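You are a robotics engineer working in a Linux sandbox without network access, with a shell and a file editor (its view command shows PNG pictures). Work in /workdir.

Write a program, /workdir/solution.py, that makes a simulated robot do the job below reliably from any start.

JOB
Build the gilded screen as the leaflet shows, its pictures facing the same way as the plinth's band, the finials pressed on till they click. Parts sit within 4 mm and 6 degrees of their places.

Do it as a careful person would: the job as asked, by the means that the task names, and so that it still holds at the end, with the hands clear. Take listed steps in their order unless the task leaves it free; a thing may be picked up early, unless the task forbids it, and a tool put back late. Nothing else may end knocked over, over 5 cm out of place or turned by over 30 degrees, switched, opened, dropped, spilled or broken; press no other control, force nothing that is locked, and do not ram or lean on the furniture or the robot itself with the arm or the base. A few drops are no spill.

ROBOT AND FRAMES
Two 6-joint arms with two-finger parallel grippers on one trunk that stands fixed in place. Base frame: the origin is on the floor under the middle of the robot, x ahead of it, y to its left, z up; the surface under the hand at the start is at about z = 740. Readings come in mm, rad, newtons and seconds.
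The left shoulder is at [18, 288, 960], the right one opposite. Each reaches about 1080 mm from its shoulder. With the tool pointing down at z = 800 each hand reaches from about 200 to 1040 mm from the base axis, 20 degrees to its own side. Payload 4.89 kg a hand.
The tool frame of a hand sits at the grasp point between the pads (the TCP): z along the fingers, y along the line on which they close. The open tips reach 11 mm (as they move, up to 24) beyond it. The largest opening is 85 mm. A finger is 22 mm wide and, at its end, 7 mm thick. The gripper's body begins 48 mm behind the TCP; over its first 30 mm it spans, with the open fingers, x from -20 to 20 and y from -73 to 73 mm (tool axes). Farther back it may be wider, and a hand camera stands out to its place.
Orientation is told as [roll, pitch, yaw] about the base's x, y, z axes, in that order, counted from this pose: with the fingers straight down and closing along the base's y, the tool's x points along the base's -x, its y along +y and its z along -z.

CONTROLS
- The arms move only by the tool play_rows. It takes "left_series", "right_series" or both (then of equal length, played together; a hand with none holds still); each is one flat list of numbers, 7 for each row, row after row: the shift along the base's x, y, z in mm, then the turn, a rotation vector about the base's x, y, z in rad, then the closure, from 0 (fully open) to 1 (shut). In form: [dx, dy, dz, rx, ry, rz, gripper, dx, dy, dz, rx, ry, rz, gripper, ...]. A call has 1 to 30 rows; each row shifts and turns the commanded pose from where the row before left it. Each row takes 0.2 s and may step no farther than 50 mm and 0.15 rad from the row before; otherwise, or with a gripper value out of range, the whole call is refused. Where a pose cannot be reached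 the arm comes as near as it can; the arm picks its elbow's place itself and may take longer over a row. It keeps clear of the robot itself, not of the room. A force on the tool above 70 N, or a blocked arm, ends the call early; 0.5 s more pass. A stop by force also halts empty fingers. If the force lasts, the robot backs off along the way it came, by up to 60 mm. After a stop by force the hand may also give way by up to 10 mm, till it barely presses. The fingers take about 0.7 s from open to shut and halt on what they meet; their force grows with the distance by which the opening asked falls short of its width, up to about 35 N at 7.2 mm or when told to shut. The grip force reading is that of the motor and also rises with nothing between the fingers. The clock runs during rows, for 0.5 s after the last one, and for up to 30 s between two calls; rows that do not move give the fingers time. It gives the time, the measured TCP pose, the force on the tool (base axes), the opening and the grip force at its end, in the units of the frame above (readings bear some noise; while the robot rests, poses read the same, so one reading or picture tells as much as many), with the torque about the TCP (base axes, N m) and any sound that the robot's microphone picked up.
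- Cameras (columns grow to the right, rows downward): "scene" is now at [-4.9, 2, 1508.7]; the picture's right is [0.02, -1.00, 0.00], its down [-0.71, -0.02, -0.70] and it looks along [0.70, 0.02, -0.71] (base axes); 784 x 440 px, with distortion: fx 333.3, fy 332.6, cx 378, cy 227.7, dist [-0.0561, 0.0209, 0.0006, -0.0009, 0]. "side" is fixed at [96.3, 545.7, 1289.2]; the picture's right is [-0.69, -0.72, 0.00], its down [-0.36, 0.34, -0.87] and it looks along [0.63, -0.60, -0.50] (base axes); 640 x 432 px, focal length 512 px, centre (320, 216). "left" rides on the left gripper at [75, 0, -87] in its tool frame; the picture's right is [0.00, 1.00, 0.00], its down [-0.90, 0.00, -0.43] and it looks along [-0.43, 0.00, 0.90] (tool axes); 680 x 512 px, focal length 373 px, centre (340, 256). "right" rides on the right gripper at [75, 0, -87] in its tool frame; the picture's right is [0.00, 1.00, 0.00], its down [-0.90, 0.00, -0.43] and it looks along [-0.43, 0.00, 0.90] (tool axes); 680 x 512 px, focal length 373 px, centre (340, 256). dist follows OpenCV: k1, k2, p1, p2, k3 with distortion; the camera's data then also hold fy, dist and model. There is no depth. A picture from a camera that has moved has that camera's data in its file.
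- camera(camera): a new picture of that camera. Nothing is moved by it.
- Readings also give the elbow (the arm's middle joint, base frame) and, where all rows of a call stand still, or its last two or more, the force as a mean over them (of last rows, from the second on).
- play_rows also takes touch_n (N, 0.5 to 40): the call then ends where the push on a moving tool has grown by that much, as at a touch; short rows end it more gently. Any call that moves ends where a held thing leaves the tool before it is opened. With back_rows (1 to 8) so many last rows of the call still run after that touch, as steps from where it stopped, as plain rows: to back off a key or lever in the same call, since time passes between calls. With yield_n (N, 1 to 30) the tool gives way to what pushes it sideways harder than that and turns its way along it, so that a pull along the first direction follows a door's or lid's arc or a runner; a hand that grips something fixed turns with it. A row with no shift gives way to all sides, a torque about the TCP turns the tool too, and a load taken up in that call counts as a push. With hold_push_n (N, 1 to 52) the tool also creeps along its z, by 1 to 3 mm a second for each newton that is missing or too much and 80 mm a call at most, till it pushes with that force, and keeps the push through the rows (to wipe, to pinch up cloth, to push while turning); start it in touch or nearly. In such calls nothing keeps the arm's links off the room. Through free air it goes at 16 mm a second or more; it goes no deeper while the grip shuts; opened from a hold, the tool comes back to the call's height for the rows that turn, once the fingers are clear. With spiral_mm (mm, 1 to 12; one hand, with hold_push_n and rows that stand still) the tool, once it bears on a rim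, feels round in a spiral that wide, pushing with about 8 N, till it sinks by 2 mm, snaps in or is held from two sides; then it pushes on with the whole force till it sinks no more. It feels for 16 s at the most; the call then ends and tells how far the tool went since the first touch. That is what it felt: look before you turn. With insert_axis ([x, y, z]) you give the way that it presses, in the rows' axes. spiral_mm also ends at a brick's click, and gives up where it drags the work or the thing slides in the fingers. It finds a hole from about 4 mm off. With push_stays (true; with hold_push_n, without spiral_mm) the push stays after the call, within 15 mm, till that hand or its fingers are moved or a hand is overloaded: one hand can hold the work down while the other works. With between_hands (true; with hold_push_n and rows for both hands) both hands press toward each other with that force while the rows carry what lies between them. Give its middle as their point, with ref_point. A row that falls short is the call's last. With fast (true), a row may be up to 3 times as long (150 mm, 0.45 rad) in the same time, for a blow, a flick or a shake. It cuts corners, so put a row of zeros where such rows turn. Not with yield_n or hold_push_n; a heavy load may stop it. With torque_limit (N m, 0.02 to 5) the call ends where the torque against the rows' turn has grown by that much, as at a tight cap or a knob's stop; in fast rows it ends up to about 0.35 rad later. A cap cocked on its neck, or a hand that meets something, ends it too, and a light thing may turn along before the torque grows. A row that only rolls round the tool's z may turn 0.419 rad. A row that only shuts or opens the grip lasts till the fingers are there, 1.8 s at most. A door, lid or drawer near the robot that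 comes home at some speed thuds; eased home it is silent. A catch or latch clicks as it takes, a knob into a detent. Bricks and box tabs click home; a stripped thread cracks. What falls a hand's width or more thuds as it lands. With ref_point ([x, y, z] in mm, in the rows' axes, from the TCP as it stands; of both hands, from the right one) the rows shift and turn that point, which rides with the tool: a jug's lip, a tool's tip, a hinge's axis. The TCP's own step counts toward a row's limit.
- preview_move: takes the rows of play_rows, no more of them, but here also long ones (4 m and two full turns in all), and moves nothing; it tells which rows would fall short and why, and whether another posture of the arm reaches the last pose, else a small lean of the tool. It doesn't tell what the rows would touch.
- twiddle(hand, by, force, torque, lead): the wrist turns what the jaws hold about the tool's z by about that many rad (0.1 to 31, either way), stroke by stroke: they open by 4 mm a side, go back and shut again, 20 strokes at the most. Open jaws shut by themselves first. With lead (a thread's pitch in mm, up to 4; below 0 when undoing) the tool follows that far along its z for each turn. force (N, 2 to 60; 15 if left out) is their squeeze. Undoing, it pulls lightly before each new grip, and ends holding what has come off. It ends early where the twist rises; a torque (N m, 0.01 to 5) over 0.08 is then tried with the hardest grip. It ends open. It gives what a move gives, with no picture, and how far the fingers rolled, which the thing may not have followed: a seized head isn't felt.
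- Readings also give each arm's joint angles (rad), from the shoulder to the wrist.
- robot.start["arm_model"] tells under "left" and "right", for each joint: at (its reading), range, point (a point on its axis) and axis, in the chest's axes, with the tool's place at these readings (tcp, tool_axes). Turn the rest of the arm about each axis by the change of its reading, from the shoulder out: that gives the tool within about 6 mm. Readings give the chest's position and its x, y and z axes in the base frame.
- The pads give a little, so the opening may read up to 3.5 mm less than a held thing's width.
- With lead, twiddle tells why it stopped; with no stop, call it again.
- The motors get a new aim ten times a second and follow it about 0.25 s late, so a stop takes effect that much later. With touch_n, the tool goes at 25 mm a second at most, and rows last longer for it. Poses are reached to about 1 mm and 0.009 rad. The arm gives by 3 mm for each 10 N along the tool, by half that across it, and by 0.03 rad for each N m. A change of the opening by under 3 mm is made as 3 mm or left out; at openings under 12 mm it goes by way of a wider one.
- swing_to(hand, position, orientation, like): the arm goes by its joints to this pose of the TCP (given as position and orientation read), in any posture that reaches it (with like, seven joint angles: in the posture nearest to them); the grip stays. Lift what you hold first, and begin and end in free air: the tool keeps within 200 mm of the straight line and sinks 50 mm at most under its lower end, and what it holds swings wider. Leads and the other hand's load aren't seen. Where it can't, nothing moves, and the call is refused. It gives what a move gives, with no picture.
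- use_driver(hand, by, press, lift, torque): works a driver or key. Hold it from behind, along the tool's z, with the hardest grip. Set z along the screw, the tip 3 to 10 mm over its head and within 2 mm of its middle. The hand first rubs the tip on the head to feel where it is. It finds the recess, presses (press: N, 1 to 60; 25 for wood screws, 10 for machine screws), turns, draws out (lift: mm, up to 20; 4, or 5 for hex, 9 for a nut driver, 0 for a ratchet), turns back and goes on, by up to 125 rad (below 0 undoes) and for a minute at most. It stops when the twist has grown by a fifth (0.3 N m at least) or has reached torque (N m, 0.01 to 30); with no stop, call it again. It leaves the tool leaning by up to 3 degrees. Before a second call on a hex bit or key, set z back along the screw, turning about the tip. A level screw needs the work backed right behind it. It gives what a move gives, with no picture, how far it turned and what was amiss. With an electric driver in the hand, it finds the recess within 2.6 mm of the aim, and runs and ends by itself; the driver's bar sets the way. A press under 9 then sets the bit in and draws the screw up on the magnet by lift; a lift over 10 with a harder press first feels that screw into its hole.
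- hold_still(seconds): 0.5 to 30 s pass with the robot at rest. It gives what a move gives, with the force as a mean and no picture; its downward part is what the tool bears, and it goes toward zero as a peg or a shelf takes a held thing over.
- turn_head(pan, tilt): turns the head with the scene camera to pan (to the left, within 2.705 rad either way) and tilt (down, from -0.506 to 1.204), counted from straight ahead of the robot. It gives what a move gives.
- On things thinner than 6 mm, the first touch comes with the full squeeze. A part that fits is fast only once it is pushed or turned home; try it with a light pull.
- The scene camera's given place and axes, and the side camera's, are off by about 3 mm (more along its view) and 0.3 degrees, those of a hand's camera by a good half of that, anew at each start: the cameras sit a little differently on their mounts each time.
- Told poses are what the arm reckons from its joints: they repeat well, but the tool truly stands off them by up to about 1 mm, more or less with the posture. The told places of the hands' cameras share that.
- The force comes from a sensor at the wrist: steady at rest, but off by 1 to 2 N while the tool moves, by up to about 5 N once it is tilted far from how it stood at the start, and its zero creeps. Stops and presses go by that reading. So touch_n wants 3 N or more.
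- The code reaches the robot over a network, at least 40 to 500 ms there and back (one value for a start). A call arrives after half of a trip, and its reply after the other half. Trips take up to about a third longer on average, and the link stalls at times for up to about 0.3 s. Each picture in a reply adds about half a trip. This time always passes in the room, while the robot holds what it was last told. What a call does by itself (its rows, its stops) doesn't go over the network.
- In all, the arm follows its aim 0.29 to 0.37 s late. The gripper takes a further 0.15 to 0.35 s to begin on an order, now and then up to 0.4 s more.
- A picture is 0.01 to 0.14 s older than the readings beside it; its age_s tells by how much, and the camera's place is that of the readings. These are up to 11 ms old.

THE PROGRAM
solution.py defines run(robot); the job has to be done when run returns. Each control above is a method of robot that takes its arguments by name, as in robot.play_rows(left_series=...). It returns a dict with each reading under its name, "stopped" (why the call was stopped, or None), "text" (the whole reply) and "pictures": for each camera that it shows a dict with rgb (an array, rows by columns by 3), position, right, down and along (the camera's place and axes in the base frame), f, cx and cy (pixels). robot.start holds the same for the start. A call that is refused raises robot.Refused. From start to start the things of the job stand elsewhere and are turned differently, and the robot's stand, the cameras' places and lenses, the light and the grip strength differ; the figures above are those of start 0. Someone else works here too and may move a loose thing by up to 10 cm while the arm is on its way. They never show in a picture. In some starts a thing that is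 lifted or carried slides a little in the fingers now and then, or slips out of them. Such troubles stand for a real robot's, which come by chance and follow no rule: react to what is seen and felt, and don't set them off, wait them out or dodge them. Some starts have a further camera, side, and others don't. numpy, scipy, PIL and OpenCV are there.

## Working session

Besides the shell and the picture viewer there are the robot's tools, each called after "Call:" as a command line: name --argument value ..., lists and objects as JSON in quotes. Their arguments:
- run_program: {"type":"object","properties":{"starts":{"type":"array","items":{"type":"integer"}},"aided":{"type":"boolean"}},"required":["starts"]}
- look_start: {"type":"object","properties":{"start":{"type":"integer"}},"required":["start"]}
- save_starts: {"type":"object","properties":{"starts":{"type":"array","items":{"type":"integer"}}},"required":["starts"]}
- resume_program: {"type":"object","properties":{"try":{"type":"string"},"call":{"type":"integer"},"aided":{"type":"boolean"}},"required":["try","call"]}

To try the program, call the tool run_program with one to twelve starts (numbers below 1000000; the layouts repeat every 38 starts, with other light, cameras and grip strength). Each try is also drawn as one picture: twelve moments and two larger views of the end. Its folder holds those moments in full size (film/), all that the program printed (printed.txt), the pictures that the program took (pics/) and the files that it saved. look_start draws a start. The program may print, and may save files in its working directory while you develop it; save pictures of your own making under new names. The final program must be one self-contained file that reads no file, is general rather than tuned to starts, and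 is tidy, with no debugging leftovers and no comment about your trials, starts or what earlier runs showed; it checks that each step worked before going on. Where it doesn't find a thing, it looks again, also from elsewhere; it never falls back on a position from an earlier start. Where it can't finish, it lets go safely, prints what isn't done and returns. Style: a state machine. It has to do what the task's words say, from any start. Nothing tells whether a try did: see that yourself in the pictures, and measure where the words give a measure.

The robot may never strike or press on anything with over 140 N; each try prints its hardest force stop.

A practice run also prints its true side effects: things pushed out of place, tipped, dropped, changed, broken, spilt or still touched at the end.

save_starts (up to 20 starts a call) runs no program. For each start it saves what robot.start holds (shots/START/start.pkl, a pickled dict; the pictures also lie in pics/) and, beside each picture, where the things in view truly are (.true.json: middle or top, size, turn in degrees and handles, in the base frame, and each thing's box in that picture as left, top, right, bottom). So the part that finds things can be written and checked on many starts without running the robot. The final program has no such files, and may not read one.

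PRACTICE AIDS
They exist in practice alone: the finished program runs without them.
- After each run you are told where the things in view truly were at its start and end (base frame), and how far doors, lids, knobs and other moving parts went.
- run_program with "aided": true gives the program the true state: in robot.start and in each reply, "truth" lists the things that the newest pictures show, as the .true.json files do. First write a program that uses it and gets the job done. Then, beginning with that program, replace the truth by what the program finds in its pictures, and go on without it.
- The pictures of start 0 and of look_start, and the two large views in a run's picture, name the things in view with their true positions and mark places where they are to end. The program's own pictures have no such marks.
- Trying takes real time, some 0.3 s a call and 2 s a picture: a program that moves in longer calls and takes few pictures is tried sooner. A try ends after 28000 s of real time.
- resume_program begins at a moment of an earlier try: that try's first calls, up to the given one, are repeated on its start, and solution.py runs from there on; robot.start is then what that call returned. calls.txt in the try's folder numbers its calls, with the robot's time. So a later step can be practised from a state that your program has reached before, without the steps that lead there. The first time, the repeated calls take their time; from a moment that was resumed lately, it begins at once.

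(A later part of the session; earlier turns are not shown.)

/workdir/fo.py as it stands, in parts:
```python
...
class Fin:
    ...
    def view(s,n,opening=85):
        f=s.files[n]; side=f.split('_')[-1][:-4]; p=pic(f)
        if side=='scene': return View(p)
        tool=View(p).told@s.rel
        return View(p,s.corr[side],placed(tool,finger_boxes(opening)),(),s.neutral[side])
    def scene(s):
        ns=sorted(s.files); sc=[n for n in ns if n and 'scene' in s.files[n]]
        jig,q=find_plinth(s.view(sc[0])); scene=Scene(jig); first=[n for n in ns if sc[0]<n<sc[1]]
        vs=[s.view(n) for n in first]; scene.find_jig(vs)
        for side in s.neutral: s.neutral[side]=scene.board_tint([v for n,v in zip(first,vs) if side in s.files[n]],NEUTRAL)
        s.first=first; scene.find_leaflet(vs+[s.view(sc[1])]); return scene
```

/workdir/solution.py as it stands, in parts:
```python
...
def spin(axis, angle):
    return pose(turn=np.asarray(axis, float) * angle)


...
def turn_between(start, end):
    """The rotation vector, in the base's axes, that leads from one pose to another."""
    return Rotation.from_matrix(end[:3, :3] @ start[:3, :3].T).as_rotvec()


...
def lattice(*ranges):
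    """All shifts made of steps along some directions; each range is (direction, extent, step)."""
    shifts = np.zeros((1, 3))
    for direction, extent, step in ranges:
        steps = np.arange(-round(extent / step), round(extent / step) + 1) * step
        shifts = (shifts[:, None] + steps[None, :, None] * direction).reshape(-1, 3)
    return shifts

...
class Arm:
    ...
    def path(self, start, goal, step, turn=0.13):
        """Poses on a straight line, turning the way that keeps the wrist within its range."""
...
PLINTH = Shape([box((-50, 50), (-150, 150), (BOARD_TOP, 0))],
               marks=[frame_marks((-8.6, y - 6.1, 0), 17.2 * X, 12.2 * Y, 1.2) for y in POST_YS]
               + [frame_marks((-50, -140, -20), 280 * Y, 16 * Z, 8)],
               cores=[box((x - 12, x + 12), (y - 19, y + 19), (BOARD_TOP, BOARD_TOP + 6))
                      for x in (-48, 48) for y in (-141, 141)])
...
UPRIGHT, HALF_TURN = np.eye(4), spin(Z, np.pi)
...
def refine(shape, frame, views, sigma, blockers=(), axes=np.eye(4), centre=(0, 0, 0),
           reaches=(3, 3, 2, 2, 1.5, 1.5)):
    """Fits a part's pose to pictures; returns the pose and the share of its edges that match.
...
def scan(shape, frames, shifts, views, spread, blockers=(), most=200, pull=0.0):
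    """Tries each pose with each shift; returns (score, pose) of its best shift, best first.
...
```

Call:
run_program --starts '[289,296,311,284,294,288,307,275,280,302,292,278]'

```text
start 289: the program ran to its end; ended at 2179 s after 737 calls; force stops 0; side effects: none; picture: runs/042_start289/film.png
truly, at the start (base frame, mm): grooved post middle [844.0, 265.0, 848.0], turned -90.0 degrees; grooved post middle [844.0, 210.0, 848.0], turned -90.0 degrees; grooved post middle [844.0, 155.0, 848.0], turned -90.0 degrees; grooved post middle [844.0, 100.0, 848.0], turned -90.0 degrees; short green panel middle [804.0, -440.0, 776.0], turned -90.0 degrees; gilded rail middle [887.0, 186.0, 760.0], turned 91.0 degrees; short green panel middle [749.0, -340.0, 776.0], turned -90.0 degrees; gilded rail middle [750.0, 158.0, 760.0], turned -177.0 degrees; short green panel middle [749.0, -440.0, 776.0], turned -90.0 degrees; gilded rail middle [910.0, 297.0, 756.0], turned -16.0 degrees; lily panel middle [859.0, -440.0, 792.0], turned -90.0 degrees; olive panel middle [804.0, -340.0, 792.0], turned -90.0 degrees; star panel middle [859.0, -340.0, 792.0], turned -90.0 degrees; top beam middle [637.0, -95.0, 761.0], turned -90.0 degrees; sun crest middle [689.0, -440.0, 789.0], turned -90.0 degrees; acorn finial middle [608.0, 285.0, 763.0], turned 47.0 degrees
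truly, at the end (base frame, mm): grooved post middle [764.0, -218.0, 852.0], turned -91.0 degrees; grooved post middle [764.0, -136.0, 852.0], turned -90.0 degrees; grooved post middle [764.0, -54.0, 852.0], turned -89.0 degrees; grooved post middle [764.0, 28.0, 852.0], turned -91.0 degrees; short green panel middle [765.0, -176.0, 802.0], turned -90.0 degrees; gilded rail middle [764.0, -13.0, 830.0], turned -90.0 degrees; short green panel middle [764.0, -94.0, 802.0], turned -90.0 degrees; gilded rail middle [764.0, -176.0, 830.0], turned -90.0 degrees; short green panel middle [763.0, -13.0, 802.0], turned -90.0 degrees; gilded rail middle [764.0, -96.0, 830.0], turned -90.0 degrees; lily panel middle [763.0, -12.0, 874.0], turned -90.0 degrees; olive panel middle [764.0, -95.0, 874.0], turned -90.0 degrees; star panel middle [764.0, -178.0, 874.0], turned -90.0 degrees; top beam middle [765.0, -95.0, 921.0], turned -90.0 degrees; sun crest middle [765.0, -95.0, 951.0], turned -90.0 degrees; acorn finial middle [764.0, -54.0, 948.0], turned 151.0 degrees
Looking for the rail again.
Looking for the finial again.
Looking for the finial again.
The screen is built.

start 296: the program ran to its end; ended at 2254 s after 754 calls; force stops 0; side effects: none; picture: runs/042_start296/film.png
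truly, at the start (base frame, mm): grooved post middle [744.0, 415.0, 848.0], turned -90.0 degrees; grooved post middle [744.0, 360.0, 848.0], turned -90.0 degrees; grooved post middle [744.0, 305.0, 848.0], turned -90.0 degrees; grooved post middle [744.0, 250.0, 848.0], turned -90.0 degrees; short green panel middle [704.0, -290.0, 776.0], turned -90.0 degrees; gilded rail middle [563.0, 279.0, 760.0], turned -110.0 degrees; short green panel middle [649.0, -190.0, 776.0], turned -90.0 degrees; gilded rail middle [626.0, 313.0, 760.0], turned 47.0 degrees; short green panel middle [649.0, -290.0, 776.0], turned -90.0 degrees; gilded rail middle [591.0, 432.0, 760.0], turned -58.0 degrees; lily panel middle [759.0, -290.0, 792.0], turned -90.0 degrees; olive panel middle [704.0, -190.0, 792.0], turned -90.0 degrees; star panel middle [759.0, -190.0, 792.0], turned -90.0 degrees; top beam middle [523.0, -32.0, 761.0], turned 102.0 degrees; sun crest middle [589.0, -290.0, 789.0], turned -90.0 degrees; acorn finial middle [468.0, 432.0, 750.0], turned -164.0 degrees
truly, at the end (base frame, mm): grooved post middle [664.0, 96.0, 852.0], turned -90.0 degrees; grooved post middle [664.0, 178.0, 852.0], turned -90.0 degrees; grooved post middle [664.0, -68.0, 852.0], turned -89.0 degrees; grooved post middle [664.0, 14.0, 852.0], turned -90.0 degrees; short green panel middle [664.0, -26.0, 802.0], turned -90.0 degrees; gilded rail middle [664.0, -27.0, 830.0], turned 90.0 degrees; short green panel middle [664.0, 55.0, 802.0], turned -90.0 degrees; gilded rail middle [665.0, 55.0, 830.0], turned 90.0 degrees; short green panel middle [664.0, 138.0, 802.0], turned -90.0 degrees; gilded rail middle [664.0, 138.0, 830.0], turned -90.0 degrees; lily panel middle [664.0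, 136.0, 874.0], turned -90.0 degrees; olive panel middle [664.0, 55.0, 874.0], turned -91.0 degrees; star panel middle [663.0, -26.0, 874.0], turned -90.0 degrees; top beam middle [664.0, 55.0, 921.0], turned 90.0 degrees; sun crest middle [664.0, 55.0, 951.0], turned -91.0 degrees; acorn finial middle [664.0, 96.0, 948.0], turned 81.0 degrees
While trying to take the part and lift it: the post slipped out of the left hand.
Looking for the post again.
Looking for the rail again.
Looking for the finial again.
The screen is built.

start 311: the program ran to its end; ended at 2121 s after 685 calls; force stops 0; side effects: none; picture: runs/042_start311/film.png
truly, at the start (base frame, mm): grooved post middle [794.0, 315.0, 848.0], turned -90.0 degrees; grooved post middle [794.0, 260.0, 848.0], turned -90.0 degrees; grooved post middle [794.0, 205.0, 848.0], turned -90.0 degrees; grooved post middle [794.0, 150.0, 848.0], turned -90.0 degrees; short green panel middle [754.0, -390.0, 776.0], turned -90.0 degrees; gilded rail middle [702.0, 176.0, 760.0], turned 76.0 degrees; short green panel middle [699.0, -290.0, 776.0], turned -90.0 degrees; gilded rail middle [616.0, 178.0, 760.0], turned -1.0 degrees; short green panel middle [699.0, -390.0, 776.0], turned -90.0 degrees; gilded rail middle [878.0, 324.0, 748.0], turned 114.0 degrees; lily panel middle [809.0, -390.0, 792.0], turned -90.0 degrees; olive panel middle [754.0, -290.0, 792.0], turned -90.0 degrees; star panel middle [809.0, -290.0, 792.0], turned -90.0 degrees; top beam middle [572.0, -136.0, 761.0], turned 102.0 degrees; sun crest middle [639.0, -390.0, 789.0], turned -90.0 degrees; acorn finial middle [578.0, 377.0, 750.0], turned 69.0 degrees
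truly, at the end (base frame, mm): grooved post middle [714.0, -4.0, 852.0], turned 89.0 degrees; grooved post middle [714.0, -86.0, 852.0], turned -89.0 degrees; grooved post middle [714.0, 78.0, 852.0], turned -90.0 degrees; grooved post middle [714.0, -168.0, 852.0], turned 90.0 degrees; short green panel middle [714.0, -127.0, 802.0], turned -90.0 degrees; gilded rail middle [714.0, -45.0, 830.0], turned 90.0 degrees; short green panel middle [714.0, -44.0, 802.0], turned -91.0 degrees; gilded rail middle [714.0, -128.0, 830.0], turned -90.0 degrees; short green panel middle [714.0, 38.0, 802.0], turned -90.0 degrees; gilded rail middle [714.0, 37.0, 830.0], turned 91.0 degrees; lily panel middle [715.0, 37.0, 874.0], turned -90.0 degrees; olive panel middle [713.0, -45.0, 874.0], turned -90.0 degrees; star panel middle [714.0, -127.0, 874.0], turned -90.0 degrees; top beam middle [714.0, -45.0, 921.0], turned 90.0 degrees; sun crest middle [714.0, -45.0, 951.0], turned -89.0 degrees; acorn finial middle [714.0, -4.0, 948.0], turned -117.0 degrees
Looking for the finial again.
Looking for the finial again.
The screen is built.

start 284: the program ran to its end; ended at 1873 s after 685 calls; force stops 0; side effects: none; picture: runs/042_start284/film.png
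truly, at the start (base frame, mm): grooved post middle [694.0, 365.0, 848.0], turned -90.0 degrees; grooved post middle [694.0, 310.0, 848.0], turned -90.0 degrees; grooved post middle [694.0, 255.0, 848.0], turned -90.0 degrees; grooved post middle [694.0, 200.0, 848.0], turned -90.0 degrees; short green panel middle [654.0, -340.0, 776.0], turned -90.0 degrees; gilded rail middle [627.0, 401.0, 760.0], turned -107.0 degrees; short green panel middle [599.0, -240.0, 776.0], turned -90.0 degrees; gilded rail middle [726.0, 429.0, 748.0], turned 173.0 degrees; short green panel middle [599.0, -340.0, 776.0], turned -90.0 degrees; gilded rail middle [597.0, 243.0, 760.0], turned 89.0 degrees; lily panel middle [709.0, -340.0, 792.0], turned -90.0 degrees; olive panel middle [654.0, -240.0, 792.0], turned -90.0 degrees; star panel middle [709.0, -240.0, 792.0], turned -90.0 degrees; top beam middle [507.0, 28.0, 761.0], turned -99.0 degrees; sun crest middle [539.0, -340.0, 789.0], turned -90.0 degrees; acorn finial middle [416.0, 167.0, 750.0], turned -146.0 degrees
truly, at the end (base frame, mm): grooved post middle [614.0, 128.0, 852.0], turned -90.0 degrees; grooved post middle [614.0, 46.0, 852.0], turned -90.0 degrees; grooved post middle [614.0, -118.0, 852.0], turned -90.0 degrees; grooved post middle [614.0, -36.0, 852.0], turned 90.0 degrees; short green panel middle [614.0, -78.0, 802.0], turned -89.0 degrees; gilded rail middle [614.0, 5.0, 830.0], turned -91.0 degrees; short green panel middle [614.0, 6.0, 802.0], turned -90.0 degrees; gilded rail middle [614.0, 86.0, 830.0], turned 89.0 degrees; short green panel middle [613.0, 88.0, 802.0], turned -90.0 degrees; gilded rail middle [614.0, -77.0, 830.0], turned 90.0 degrees; lily panel middle [615.0, 87.0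, 874.0], turned -90.0 degrees; olive panel middle [614.0, 4.0, 874.0], turned -90.0 degrees; star panel middle [614.0, -76.0, 874.0], turned -90.0 degrees; top beam middle [613.0, 4.0, 921.0], turned -90.0 degrees; sun crest middle [613.0, 5.0, 951.0], turned -91.0 degrees; acorn finial middle [614.0, 46.0, 948.0], turned -120.0 degrees
Looking for the rail again.
The screen is built.

start 294: the program ran to its end; ended at 2013 s after 697 calls; force stops 0; side effects: none; picture: runs/042_start294/film.png
truly, at the start (base frame, mm): grooved post middle [694.0, 415.0, 848.0], turned -90.0 degrees; grooved post middle [694.0, 360.0, 848.0], turned -90.0 degrees; grooved post middle [694.0, 305.0, 848.0], turned -90.0 degrees; grooved post middle [694.0, 250.0, 848.0], turned -90.0 degrees; short green panel middle [654.0, -290.0, 776.0], turned -90.0 degrees; gilded rail middle [525.0, 461.0, 758.0], turned 86.0 degrees; short green panel middle [599.0, -190.0, 776.0], turned -90.0 degrees; gilded rail middle [766.0, 371.0, 748.0], turned 81.0 degrees; short green panel middle [599.0, -290.0, 776.0], turned -90.0 degrees; gilded rail middle [535.0, 330.0, 760.0], turned -81.0 degrees; lily panel middle [709.0, -290.0, 792.0], turned -90.0 degrees; olive panel middle [654.0, -190.0, 792.0], turned -90.0 degrees; star panel middle [709.0, -190.0, 792.0], turned -90.0 degrees; top beam middle [470.0, 11.0, 761.0], turned 78.0 degrees; sun crest middle [539.0, -290.0, 789.0], turned -90.0 degrees; acorn finial middle [477.0, 368.0, 763.0], turned 93.0 degrees
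truly, at the end (base frame, mm): grooved post middle [614.0, 14.0, 852.0], turned -90.0 degrees; grooved post middle [614.0, 96.0, 852.0], turned -90.0 degrees; grooved post middle [613.0, 178.0, 852.0], turned -91.0 degrees; grooved post middle [614.0, -68.0, 852.0], turned -90.0 degrees; short green panel middle [614.0, -27.0, 802.0], turned -90.0 degrees; gilded rail middle [614.0, 137.0, 830.0], turned -90.0 degrees; short green panel middle [614.0, 55.0, 802.0], turned -90.0 degrees; gilded rail middle [614.0, 55.0, 830.0], turned 90.0 degrees; short green panel middle [614.0, 138.0, 802.0], turned -89.0 degrees; gilded rail middle [614.0, -26.0, 830.0], turned 90.0 degrees; lily panel middle [614.0, 138.0, 874.0], turned -90.0 degrees; olive panel middle [615.0, 54.0, 874.0], turned -90.0 degrees; star panel middle [615.0, -26.0, 874.0], turned -90.0 degrees; top beam middle [614.0, 55.0, 921.0], turned -90.0 degrees; sun crest middle [614.0, 55.0, 951.0], turned -91.0 degrees; acorn finial middle [614.0, 14.0, 948.0], turned 154.0 degrees
Looking for the beam again.
The screen is built.

start 288: the program ran to its end; ended at 2404 s after 713 calls; force stops 0; side effects: none; picture: runs/042_start288/film.png
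truly, at the start (base frame, mm): grooved post middle [844.0, 315.0, 848.0], turned -90.0 degrees; grooved post middle [844.0, 260.0, 848.0], turned -90.0 degrees; grooved post middle [844.0, 205.0, 848.0], turned -90.0 degrees; grooved post middle [844.0, 150.0, 848.0], turned -90.0 degrees; short green panel middle [804.0, -390.0, 776.0], turned -90.0 degrees; gilded rail middle [940.0, 294.0, 748.0], turned -36.0 degrees; short green panel middle [749.0, -290.0, 776.0], turned -90.0 degrees; gilded rail middle [766.0, 162.0, 760.0], turned -111.0 degrees; short green panel middle [749.0, -390.0, 776.0], turned -90.0 degrees; gilded rail middle [749.0, 338.0, 760.0], turned 9.0 degrees; lily panel middle [859.0, -390.0, 792.0], turned -90.0 degrees; olive panel middle [804.0, -290.0, 792.0], turned -90.0 degrees; star panel middle [859.0, -290.0, 792.0], turned -90.0 degrees; top beam middle [637.0, -45.0, 761.0], turned -90.0 degrees; sun crest middle [689.0, -390.0, 789.0], turned -90.0 degrees; acorn finial middle [556.0, 117.0, 750.0], turned -131.0 degrees
truly, at the end (base frame, mm): grooved post middle [764.0, -168.0, 852.0], turned -89.0 degrees; grooved post middle [764.0, -85.0, 852.0], turned -90.0 degrees; grooved post middle [764.0, -3.0, 852.0], turned -90.0 degrees; grooved post middle [764.0, 78.0, 852.0], turned -90.0 degrees; short green panel middle [764.0, -125.0, 802.0], turned -90.0 degrees; gilded rail middle [764.0, 37.0, 830.0], turned -91.0 degrees; short green panel middle [764.0, -45.0, 802.0], turned -90.0 degrees; gilded rail middle [764.0, -127.0, 830.0], turned -90.0 degrees; short green panel middle [764.0, 37.0, 802.0], turned -90.0 degrees; gilded rail middle [764.0, -45.0, 830.0], turned 90.0 degrees; lily panel middle [763.0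, 37.0, 874.0], turned -90.0 degrees; olive panel middle [764.0, -43.0, 874.0], turned -90.0 degrees; star panel middle [764.0, -126.0, 874.0], turned -90.0 degrees; top beam middle [764.0, -44.0, 921.0], turned -90.0 degrees; sun crest middle [764.0, -44.0, 951.0], turned -90.0 degrees; acorn finial middle [764.0, -85.0, 948.0], turned 45.0 degrees
Looking for the rail again.
Looking for the finial again.
Looking for the finial again.
Looking for the finial again.
The screen is built.

start 307: the program ran to its end; ended at 2198 s after 716 calls; force stops 0; side effects: none; picture: runs/042_start307/film.png
truly, at the start (base frame, mm): grooved post middle [794.0, 265.0, 848.0], turned -90.0 degrees; grooved post middle [794.0, 210.0, 848.0], turned -90.0 degrees; grooved post middle [794.0, 155.0, 848.0], turned -90.0 degrees; grooved post middle [794.0, 100.0, 848.0], turned -90.0 degrees; short green panel middle [754.0, -440.0, 776.0], turned -90.0 degrees; gilded rail middle [621.0, 173.0, 760.0], turned 88.0 degrees; short green panel middle [699.0, -340.0, 776.0], turned -90.0 degrees; gilded rail middle [853.0, 157.0, 757.0], turned 47.0 degrees; short green panel middle [699.0, -440.0, 776.0], turned -90.0 degrees; gilded rail middle [890.0, 242.0, 748.0], turned -99.0 degrees; lily panel middle [809.0, -440.0, 792.0], turned -90.0 degrees; olive panel middle [754.0, -340.0, 792.0], turned -90.0 degrees; star panel middle [809.0, -340.0, 792.0], turned -90.0 degrees; top beam middle [587.0, -95.0, 761.0], turned -90.0 degrees; sun crest middle [639.0, -440.0, 789.0], turned -90.0 degrees; acorn finial middle [578.0, 177.0, 762.0], turned -34.0 degrees
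truly, at the end (base frame, mm): grooved post middle [718.0, -218.0, 852.0], turned -90.0 degrees; grooved post middle [717.0, -136.0, 852.0], turned -90.0 degrees; grooved post middle [717.0, -54.0, 852.0], turned -88.0 degrees; grooved post middle [716.0, 28.0, 852.0], turned -91.0 degrees; short green panel middle [717.0, -178.0, 802.0], turned -89.0 degrees; gilded rail middle [717.0, -178.0, 830.0], turned 91.0 degrees; short green panel middle [717.0, -95.0, 802.0], turned -90.0 degrees; gilded rail middle [716.0, -13.0, 830.0], turned -90.0 degrees; short green panel middle [716.0, -12.0, 802.0], turned -90.0 degrees; gilded rail middle [717.0, -94.0, 830.0], turned 90.0 degrees; lily panel middle [716.0, -13.0, 874.0], turned -90.0 degrees; olive panel middle [717.0, -95.0, 874.0], turned -90.0 degrees; star panel middle [718.0, -178.0, 874.0], turned -90.0 degrees; top beam middle [717.0, -95.0, 921.0], turned -89.0 degrees; sun crest middle [717.0, -95.0, 951.0], turned -89.0 degrees; acorn finial middle [717.0, -136.0, 948.0], turned -152.0 degrees
While trying to take the part and lift it: the fingers closed to 0 mm instead of 18 mm.
Looking for the rail again.
While trying to lower the part by touch: the rail stuck on its way down.
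Looking for the finial again.
The screen is built.

start 275: the program ran to its end; ended at 2140 s after 718 calls; force stops 0; side effects: none; picture: runs/042_start275/film.png
truly, at the start (base frame, mm): grooved post middle [644.0, 465.0, 848.0], turned -90.0 degrees; grooved post middle [644.0, 410.0, 848.0], turned -90.0 degrees; grooved post middle [644.0, 355.0, 848.0], turned -90.0 degrees; grooved post middle [644.0, 300.0, 848.0], turned -90.0 degrees; short green panel middle [604.0, -240.0, 776.0], turned -90.0 degrees; gilded rail middle [681.0, 381.0, 760.0], turned 82.0 degrees; short green panel middle [549.0, -140.0, 776.0], turned -90.0 degrees; gilded rail middle [499.0, 332.0, 760.0], turned 22.0 degrees; short green panel middle [549.0, -240.0, 776.0], turned -90.0 degrees; gilded rail middle [503.0, 401.0, 760.0], turned -107.0 degrees; lily panel middle [659.0, -240.0, 792.0], turned -90.0 degrees; olive panel middle [604.0, -140.0, 792.0], turned -90.0 degrees; star panel middle [659.0, -140.0, 792.0], turned -90.0 degrees; top beam middle [429.0, 131.0, 761.0], turned 97.0 degrees; sun crest middle [489.0, -240.0, 789.0], turned -90.0 degrees; acorn finial middle [403.0, 535.0, 750.0], turned 112.0 degrees
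truly, at the end (base frame, mm): grooved post middle [564.0, 64.0, 852.0], turned -89.0 degrees; grooved post middle [564.0, 146.0, 852.0], turned -90.0 degrees; grooved post middle [564.0, 228.0, 852.0], turned -89.0 degrees; grooved post middle [564.0, -18.0, 852.0], turned -90.0 degrees; short green panel middle [564.0, 23.0, 802.0], turned -90.0 degrees; gilded rail middle [564.0, 186.0, 830.0], turned 90.0 degrees; short green panel middle [564.0, 105.0, 802.0], turned -89.0 degrees; gilded rail middle [564.0, 105.0, 830.0], turned 90.0 degrees; short green panel middle [564.0, 186.0, 802.0], turned -90.0 degrees; gilded rail middle [563.0, 22.0, 830.0], turned 90.0 degrees; lily panel middle [564.0, 187.0, 874.0], turned -91.0 degrees; olive panel middle [563.0, 105.0, 874.0], turned -90.0 degrees; star panel middle [564.0, 23.0, 874.0], turned -90.0 degrees; top beam middle [565.0, 105.0, 921.0], turned -90.0 degrees; sun crest middle [565.0, 105.0, 951.0], turned -90.0 degrees; acorn finial middle [564.0, 146.0, 948.0], turned 5.0 degrees
Looking for the finial again.
Looking for the finial again.
The screen is built.

start 280: the program ran to its end; ended at 2144 s after 674 calls; force stops 0; side effects: none; picture: runs/042_start280/film.png
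truly, at the start (base frame, mm): grooved post middle [644.0, 315.0, 848.0], turned -90.0 degrees; grooved post middle [644.0, 260.0, 848.0], turned -90.0 degrees; grooved post middle [644.0, 205.0, 848.0], turned -90.0 degrees; grooved post middle [644.0, 150.0, 848.0], turned -90.0 degrees; short green panel middle [604.0, -390.0, 776.0], turned -90.0 degrees; gilded rail middle [513.0, 202.0, 760.0], turned 112.0 degrees; short green panel middle [549.0, -290.0, 776.0], turned -90.0 degrees; gilded rail middle [728.0, 216.0, 748.0], turned -73.0 degrees; short green panel middle [549.0, -390.0, 776.0], turned -90.0 degrees; gilded rail middle [706.0, 307.0, 756.0], turned 135.0 degrees; lily panel middle [659.0, -390.0, 792.0], turned -90.0 degrees; olive panel middle [604.0, -290.0, 792.0], turned -90.0 degrees; star panel middle [659.0, -290.0, 792.0], turned -90.0 degrees; top beam middle [405.0, -24.0, 761.0], turned -70.0 degrees; sun crest middle [489.0, -390.0, 789.0], turned -90.0 degrees; acorn finial middle [376.0, 317.0, 750.0], turned 153.0 degrees
truly, at the end (base frame, mm): grooved post middle [564.0, -86.0, 852.0], turned -90.0 degrees; grooved post middle [564.0, -4.0, 852.0], turned -90.0 degrees; grooved post middle [564.0, 78.0, 852.0], turned -91.0 degrees; grooved post middle [564.0, -168.0, 852.0], turned -90.0 degrees; short green panel middle [563.0, -126.0, 802.0], turned -90.0 degrees; gilded rail middle [564.0, -128.0, 830.0], turned -90.0 degrees; short green panel middle [564.0, -44.0, 802.0], turned -89.0 degrees; gilded rail middle [563.0, -46.0, 830.0], turned 90.0 degrees; short green panel middle [564.0, 37.0, 802.0], turned -91.0 degrees; gilded rail middle [564.0, 38.0, 830.0], turned -91.0 degrees; lily panel middle [563.0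, 37.0, 874.0], turned -90.0 degrees; olive panel middle [564.0, -45.0, 874.0], turned -90.0 degrees; star panel middle [564.0, -127.0, 874.0], turned -90.0 degrees; top beam middle [564.0, -45.0, 921.0], turned 90.0 degrees; sun crest middle [564.0, -45.0, 951.0], turned -90.0 degrees; acorn finial middle [564.0, -4.0, 948.0], turned -167.0 degrees
Looking for the finial again.
The screen is built.

start 302: the program ran to its end; ended at 1923 s after 657 calls; force stops 0; side effects: none; picture: runs/042_start302/film.png
truly, at the start (base frame, mm): grooved post middle [644.0, 265.0, 848.0], turned -90.0 degrees; grooved post middle [644.0, 210.0, 848.0], turned -90.0 degrees; grooved post middle [644.0, 155.0, 848.0], turned -90.0 degrees; grooved post middle [644.0, 100.0, 848.0], turned -90.0 degrees; short green panel middle [604.0, -440.0, 776.0], turned -90.0 degrees; gilded rail middle [718.0, 299.0, 748.0], turned 124.0 degrees; short green panel middle [549.0, -340.0, 776.0], turned -90.0 degrees; gilded rail middle [733.0, 225.0, 748.0], turned -139.0 degrees; short green panel middle [549.0, -440.0, 776.0], turned -90.0 degrees; gilded rail middle [490.0, 171.0, 760.0], turned 83.0 degrees; lily panel middle [659.0, -440.0, 792.0], turned -90.0 degrees; olive panel middle [604.0, -340.0, 792.0], turned -90.0 degrees; star panel middle [659.0, -340.0, 792.0], turned -90.0 degrees; top beam middle [436.0, -26.0, 761.0], turned -93.0 degrees; sun crest middle [489.0, -440.0, 789.0], turned -90.0 degrees; acorn finial middle [423.0, 296.0, 763.0], turned -46.0 degrees
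truly, at the end (base frame, mm): grooved post middle [564.0, -218.0, 852.0], turned -90.0 degrees; grooved post middle [564.0, 28.0, 852.0], turned -90.0 degrees; grooved post middle [564.0, -54.0, 852.0], turned -90.0 degrees; grooved post middle [564.0, -136.0, 852.0], turned -90.0 degrees; short green panel middle [565.0, -178.0, 802.0], turned -90.0 degrees; gilded rail middle [563.0, -12.0, 830.0], turned -90.0 degrees; short green panel middle [564.0, -95.0, 802.0], turned -90.0 degrees; gilded rail middle [564.0, -95.0, 830.0], turned 91.0 degrees; short green panel middle [564.0, -14.0, 802.0], turned -90.0 degrees; gilded rail middle [564.0, -176.0, 830.0], turned -90.0 degrees; lily panel middle [564.0, -13.0, 874.0], turned -90.0 degrees; olive panel middle [564.0, -95.0, 874.0], turned -90.0 degrees; star panel middle [563.0, -176.0, 874.0], turned -90.0 degrees; top beam middle [564.0, -94.0, 921.0], turned 90.0 degrees; sun crest middle [564.0, -94.0, 951.0], turned -90.0 degrees; acorn finial middle [564.0, -54.0, 948.0], turned -180.0 degrees
The screen is built.

start 292: the program ran to its end; ended at 1981 s after 678 calls; force stops 0; side effects: none; picture: runs/042_start292/film.png
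truly, at the start (base frame, mm): grooved post middle [844.0, 265.0, 848.0], turned -90.0 degrees; grooved post middle [844.0, 210.0, 848.0], turned -90.0 degrees; grooved post middle [844.0, 155.0, 848.0], turned -90.0 degrees; grooved post middle [844.0, 100.0, 848.0], turned -90.0 degrees; short green panel middle [804.0, -440.0, 776.0], turned -90.0 degrees; gilded rail middle [776.0, 199.0, 760.0], turned 131.0 degrees; short green panel middle [749.0, -340.0, 776.0], turned -90.0 degrees; gilded rail middle [733.0, 118.0, 760.0], turned -68.0 degrees; short green panel middle [749.0, -440.0, 776.0], turned -90.0 degrees; gilded rail middle [888.0, 218.0, 760.0], turned 74.0 degrees; lily panel middle [859.0, -440.0, 792.0], turned -90.0 degrees; olive panel middle [804.0, -340.0, 792.0], turned -90.0 degrees; star panel middle [859.0, -340.0, 792.0], turned -90.0 degrees; top beam middle [637.0, -95.0, 761.0], turned -90.0 degrees; sun crest middle [689.0, -440.0, 789.0], turned -90.0 degrees; acorn finial middle [600.0, 165.0, 763.0], turned -29.0 degrees
truly, at the end (base frame, mm): grooved post middle [764.0, -136.0, 852.0], turned -91.0 degrees; grooved post middle [764.0, -54.0, 852.0], turned -90.0 degrees; grooved post middle [764.0, 28.0, 852.0], turned -90.0 degrees; grooved post middle [764.0, -218.0, 852.0], turned 91.0 degrees; short green panel middle [764.0, -94.0, 802.0], turned -90.0 degrees; gilded rail middle [764.0, -96.0, 830.0], turned -90.0 degrees; short green panel middle [764.0, -176.0, 802.0], turned -90.0 degrees; gilded rail middle [764.0, -176.0, 830.0], turned 90.0 degrees; short green panel middle [764.0, -12.0, 802.0], turned -89.0 degrees; gilded rail middle [764.0, -12.0, 830.0], turned -90.0 degrees; lily panel middle [763.0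, -13.0, 874.0], turned -90.0 degrees; olive panel middle [765.0, -95.0, 874.0], turned -90.0 degrees; star panel middle [763.0, -177.0, 874.0], turned -90.0 degrees; top beam middle [764.0, -94.0, 921.0], turned 90.0 degrees; sun crest middle [763.0, -94.0, 951.0], turned -89.0 degrees; acorn finial middle [764.0, -218.0, 948.0], turned -171.0 degrees
Looking for the finial again.
The screen is built.

start 278: the program ran to its end; ended at 2494 s after 785 calls; force stops 0; side effects: none; picture: runs/042_start278/film.png
truly, at the start (base frame, mm): grooved post middle [694.0, 465.0, 848.0], turned -90.0 degrees; grooved post middle [694.0, 410.0, 848.0], turned -90.0 degrees; grooved post middle [694.0, 355.0, 848.0], turned -90.0 degrees; grooved post middle [694.0, 300.0, 848.0], turned -90.0 degrees; short green panel middle [654.0, -240.0, 776.0], turned -90.0 degrees; gilded rail middle [512.0, 427.0, 760.0], turned 166.0 degrees; short green panel middle [599.0, -140.0, 776.0], turned -90.0 degrees; gilded rail middle [628.0, 322.0, 760.0], turned 8.0 degrees; short green panel middle [599.0, -240.0, 776.0], turned -90.0 degrees; gilded rail middle [786.0, 458.0, 748.0], turned 16.0 degrees; lily panel middle [709.0, -240.0, 792.0], turned -90.0 degrees; olive panel middle [654.0, -140.0, 792.0], turned -90.0 degrees; star panel middle [709.0, -140.0, 792.0], turned -90.0 degrees; top beam middle [486.0, 105.0, 761.0], turned -90.0 degrees; sun crest middle [539.0, -240.0, 789.0], turned -90.0 degrees; acorn finial middle [468.0, 501.0, 762.0], turned 135.0 degrees
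truly, at the end (base frame, mm): grooved post middle [614.0, -18.0, 852.0], turned -90.0 degrees; grooved post middle [614.0, 228.0, 852.0], turned -90.0 degrees; grooved post middle [614.0, 64.0, 852.0], turned -90.0 degrees; grooved post middle [614.0, 146.0, 852.0], turned 89.0 degrees; short green panel middle [614.0, 105.0, 802.0], turned -90.0 degrees; gilded rail middle [614.0, 24.0, 830.0], turned -90.0 degrees; short green panel middle [613.0, 24.0, 802.0], turned -90.0 degrees; gilded rail middle [614.0, 106.0, 830.0], turned 90.0 degrees; short green panel middle [614.0, 188.0, 802.0], turned -90.0 degrees; gilded rail middle [614.0, 187.0, 830.0], turned 90.0 degrees; lily panel middle [614.0, 188.0, 874.0], turned -90.0 degrees; olive panel middle [613.0, 105.0, 874.0], turned -90.0 degrees; star panel middle [615.0, 23.0, 874.0], turned -90.0 degrees; top beam middle [614.0, 105.0, 921.0], turned -90.0 degrees; sun crest middle [614.0, 105.0, 951.0], turned -90.0 degrees; acorn finial middle [614.0, -18.0, 948.0], turned -160.0 degrees
Looking for the rail again.
Looking for the rail again.
The screen is built.
```

```bash
cd /workdir; md5sum solution.py final_v16.py runs/042_start*/solution.py | cut -c1-90; cat endv2.py; OMP_NUM_THREADS=1 python endv2.py 042; ls -la v/a.png
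```

```text
9e29e4bcd00459a10339ecf2a6d48702  solution.py
9e29e4bcd00459a10339ecf2a6d48702  final_v16.py
9e29e4bcd00459a10339ecf2a6d48702  runs/042_start275/solution.py
9e29e4bcd00459a10339ecf2a6d48702  runs/042_start278/solution.py
9e29e4bcd00459a10339ecf2a6d48702  runs/042_start280/solution.py
9e29e4bcd00459a10339ecf2a6d48702  runs/042_start284/solution.py
9e29e4bcd00459a10339ecf2a6d48702  runs/042_start288/solution.py
9e29e4bcd00459a10339ecf2a6d48702  runs/042_start289/solution.py
9e29e4bcd00459a10339ecf2a6d48702  runs/042_start292/solution.py
9e29e4bcd00459a10339ecf2a6d48702  runs/042_start294/solution.py
9e29e4bcd00459a10339ecf2a6d48702  runs/042_start296/solution.py
9e29e4bcd00459a10339ecf2a6d48702  runs/042_start302/solution.py
9e29e4bcd00459a10339ecf2a6d48702  runs/042_start307/solution.py
9e29e4bcd00459a10339ecf2a6d48702  runs/042_start311/solution.py
"""endv2.py RUNPREFIX [starts]: the last two close pictures of each try, turned upright"""
from dv import *
ims=[]
for d in sorted(glob.glob(f'runs/{sys.argv[1]}_*')):
    if sys.argv[2:] and d[-3:] not in sys.argv[2:]: continue
    fs=sorted(glob.glob(d+'/pics/*.png'),key=lambda f:int(os.path.basename(f).split('_')[0]))
    for f in fs[-2:]:
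        p=pic(f); im=(255*(p['rgb'][:,:,::-1]/255.)**0.7).astype('uint8')
        r,dn=np.array(p['right']),np.array(p['down']); ang=np.degrees(np.arctan2(r[2],-dn[2]))
        M=cv2.getRotationMatrix2D((340,190),ang,0.75); M[:,2]+=(195-340,85-190)
        im=cv2.warpAffine(im,M,(390,250)); cv2.putText(im,d[-3:],(5,22),0,0.7,(0,255,255),2); ims.append(im)
mont(ims,'v/a.png',4,1,0)
-rw-r--r-- 1 agent agent 3470776 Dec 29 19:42 v/a.png
```

View /workdir/v/a.png

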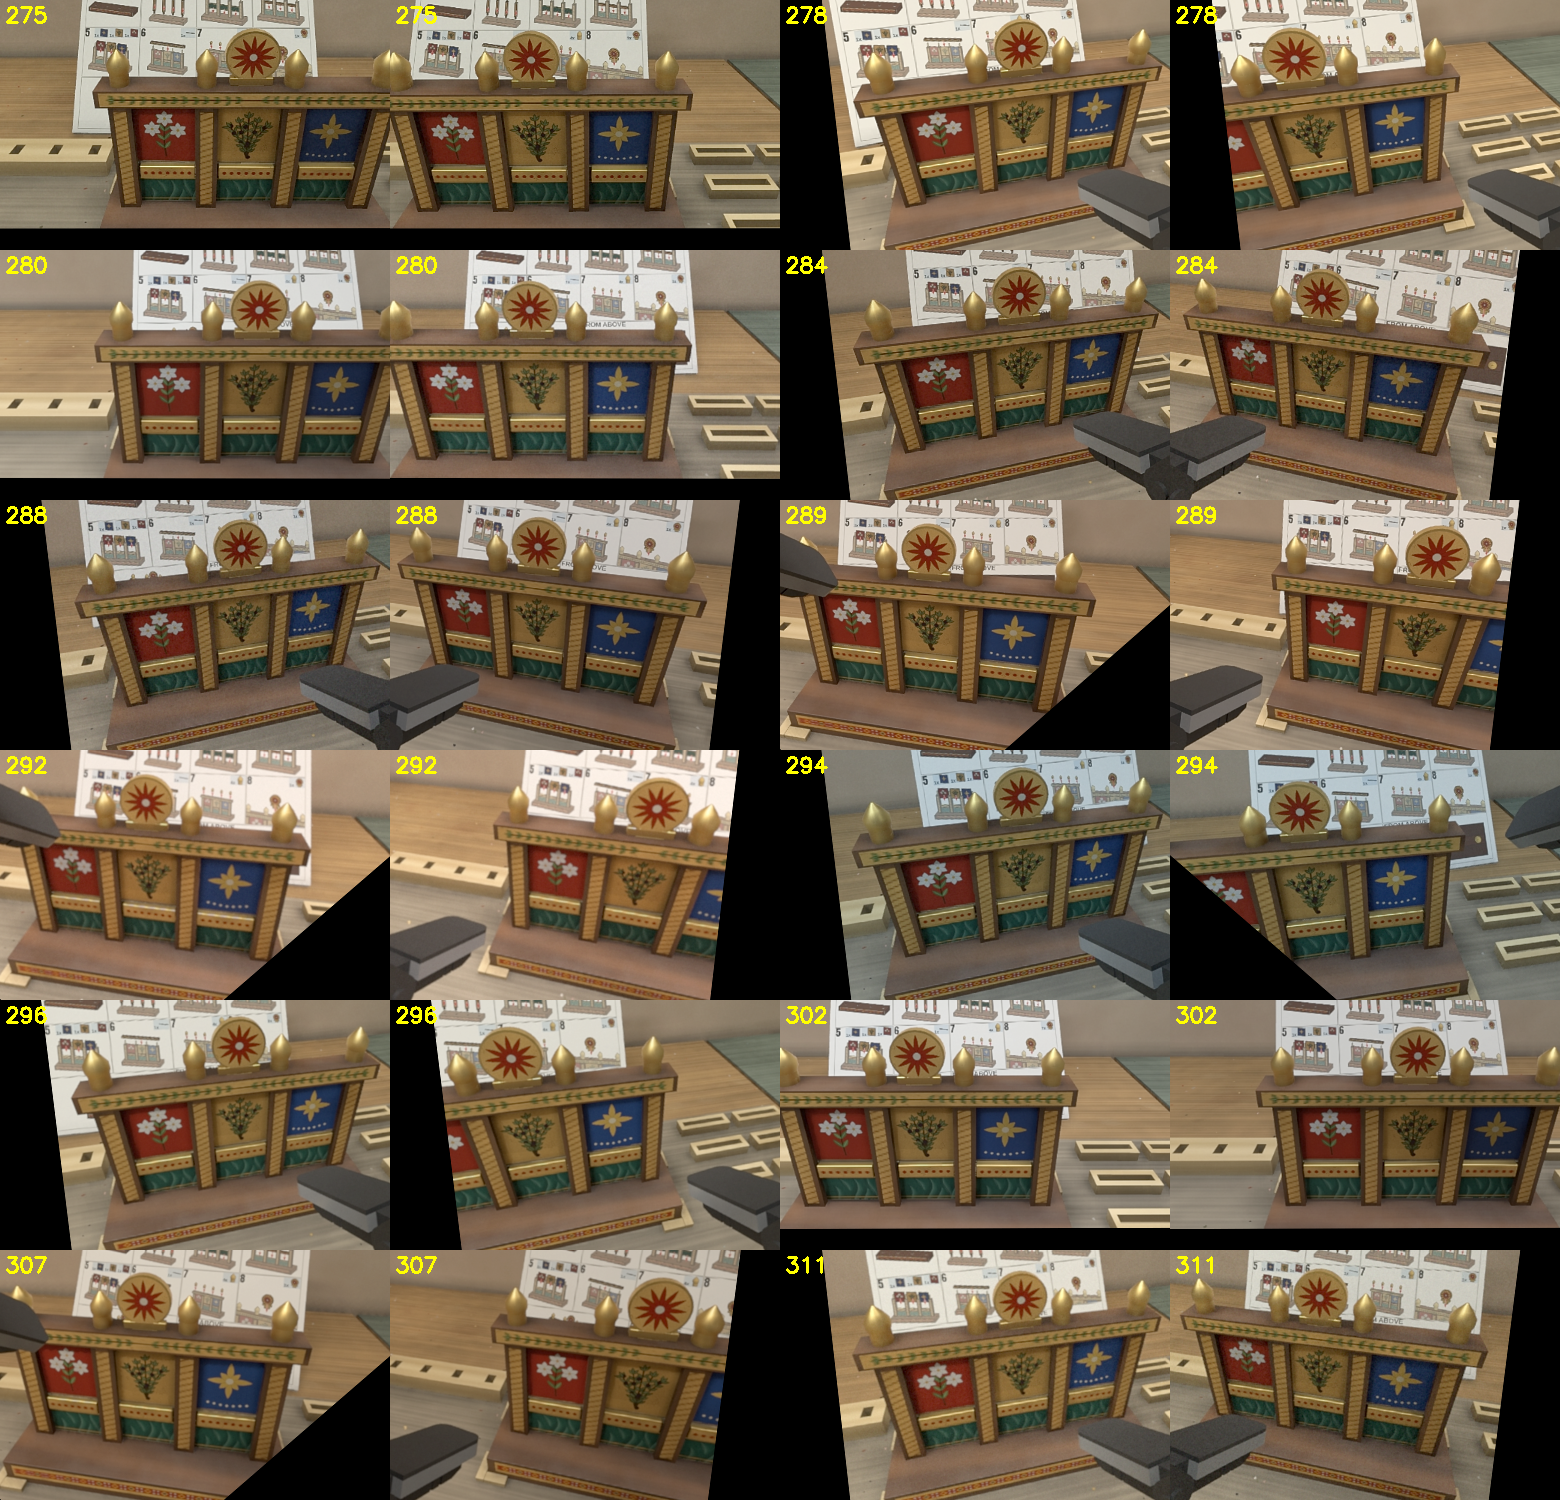

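```bash
cd /workdir; cat fo.py; grep -ciE 'snap|click' runs/042_start*/calls.txt | head -3; cat > t108.py <<'E'
from fo import *
for run in ('042_start307','042_start311'):
    F=Fin(run); sc=F.scene(); a=sc.jig.copy()
    fs=sorted(glob.glob(f'runs/{run}/pics/*.png'),key=lambda f:int(os.path.basename(f).split('_')[0]))
    views=[F.view(int(os.path.basename(f).split('_')[0])) for f in fs[-2:]]
    for st in sc.steps:
        for s in st: s.filled=True
    sc.parts=[]
    solids=sc.solids()[len(PLINTH.cores):]
    fr=scan(PLINTH,[a@spin(Z,y) for y in np.arange(-4,5)*0.005],lattice((X,10,1),(Y,10,1)),views,1.2,solids)[0][1]
    fr,q=refine(PLINTH,fr,views,[3,3,3,1e-4,1e-4,0.02],solids)
    print(run,'plinth at first',a[:3,3].round(1),np.degrees(turn_between(UPRIGHT,a)[2]).round(2),'at last',fr[:3,3].round(1),np.degrees(turn_between(UPRIGHT,fr)[2]).round(2),'match',round(float(q),2))
E
OMP_NUM_THREADS=1 timeout 400 python t108.py; md5sum solution.py
```

```text
"""offline views of a final-build run: V=Fin(run); V.view(n)"""
from dv import *
class Fin:
    def __init__(s,run):
        s.dir=f'/workdir/runs/{run}/pics/'; s.corr={}
        s.files={int(os.path.basename(f).split('_')[0]):f for f in glob.glob(s.dir+'*.png')}
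        st=pickle.load(open(sorted(glob.glob('/workdir/shots/*/start.pkl'))[0],'rb')); side='left'
        p=st['pictures'][side]; tool=toolpose(st,side); s.rel=inverse(View(p).told)@tool
        for side in ('left','right'):
            f=min((n,f) for n,f in s.files.items() if n and f.endswith(side+'.png'))[1]
            view=View(pic(f)); tool=view.told@s.rel; pads=pad_marks(85)
            right, down, along = view.told[:3, :3].T
            found = scan(pads, [tool], lattice((right, 6, 0.5), (down, 6, 0.5), (along, 9, 1)), [view], 0.27)[0][1]
            rough = pose(view.told[:3, :3].T @ (tool[:3, 3] - found[:3, 3]))
            change, _ = adjust([(view, pads, (), lambda x: inverse(view.told @ rough @ nudge(x)) @ tool)],[3, 3, 3, 0.002, 0.002, 0.002], (3, 3, 2, 2, 1.5, 1.5))
            s.corr[side]=rough@nudge(change)
        s.neutral={'left':NEUTRAL,'right':NEUTRAL}
    def view(s,n,opening=85):
        f=s.files[n]; side=f.split('_')[-1][:-4]; p=pic(f)
        if side=='scene': return View(p)
        tool=View(p).told@s.rel
        return View(p,s.corr[side],placed(tool,finger_boxes(opening)),(),s.neutral[side])
    def scene(s):
        ns=sorted(s.files); sc=[n for n in ns if n and 'scene' in s.files[n]]
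        jig,q=find_plinth(s.view(sc[0])); scene=Scene(jig); first=[n for n in ns if sc[0]<n<sc[1]]
        vs=[s.view(n) for n in first]; scene.find_jig(vs)
        for side in s.neutral: s.neutral[side]=scene.board_tint([v for n,v in zip(first,vs) if side in s.files[n]],NEUTRAL)
        s.first=first; scene.find_leaflet(vs+[s.view(sc[1])]); return scene
runs/042_start275/calls.txt:0
runs/042_start278/calls.txt:0
runs/042_start280/calls.txt:0
042_start307 plinth at first [713.6 -95.9 782.7] 0.03 at last [716.6 -95.4 781.8] 0.42 match 0.68
042_start311 plinth at first [714.8 -45.4 781.5] 0.27 at last [713.9 -43.6 781.2] 0.32 match 0.58
9e29e4bcd00459a10339ecf2a6d48702  solution.py
```

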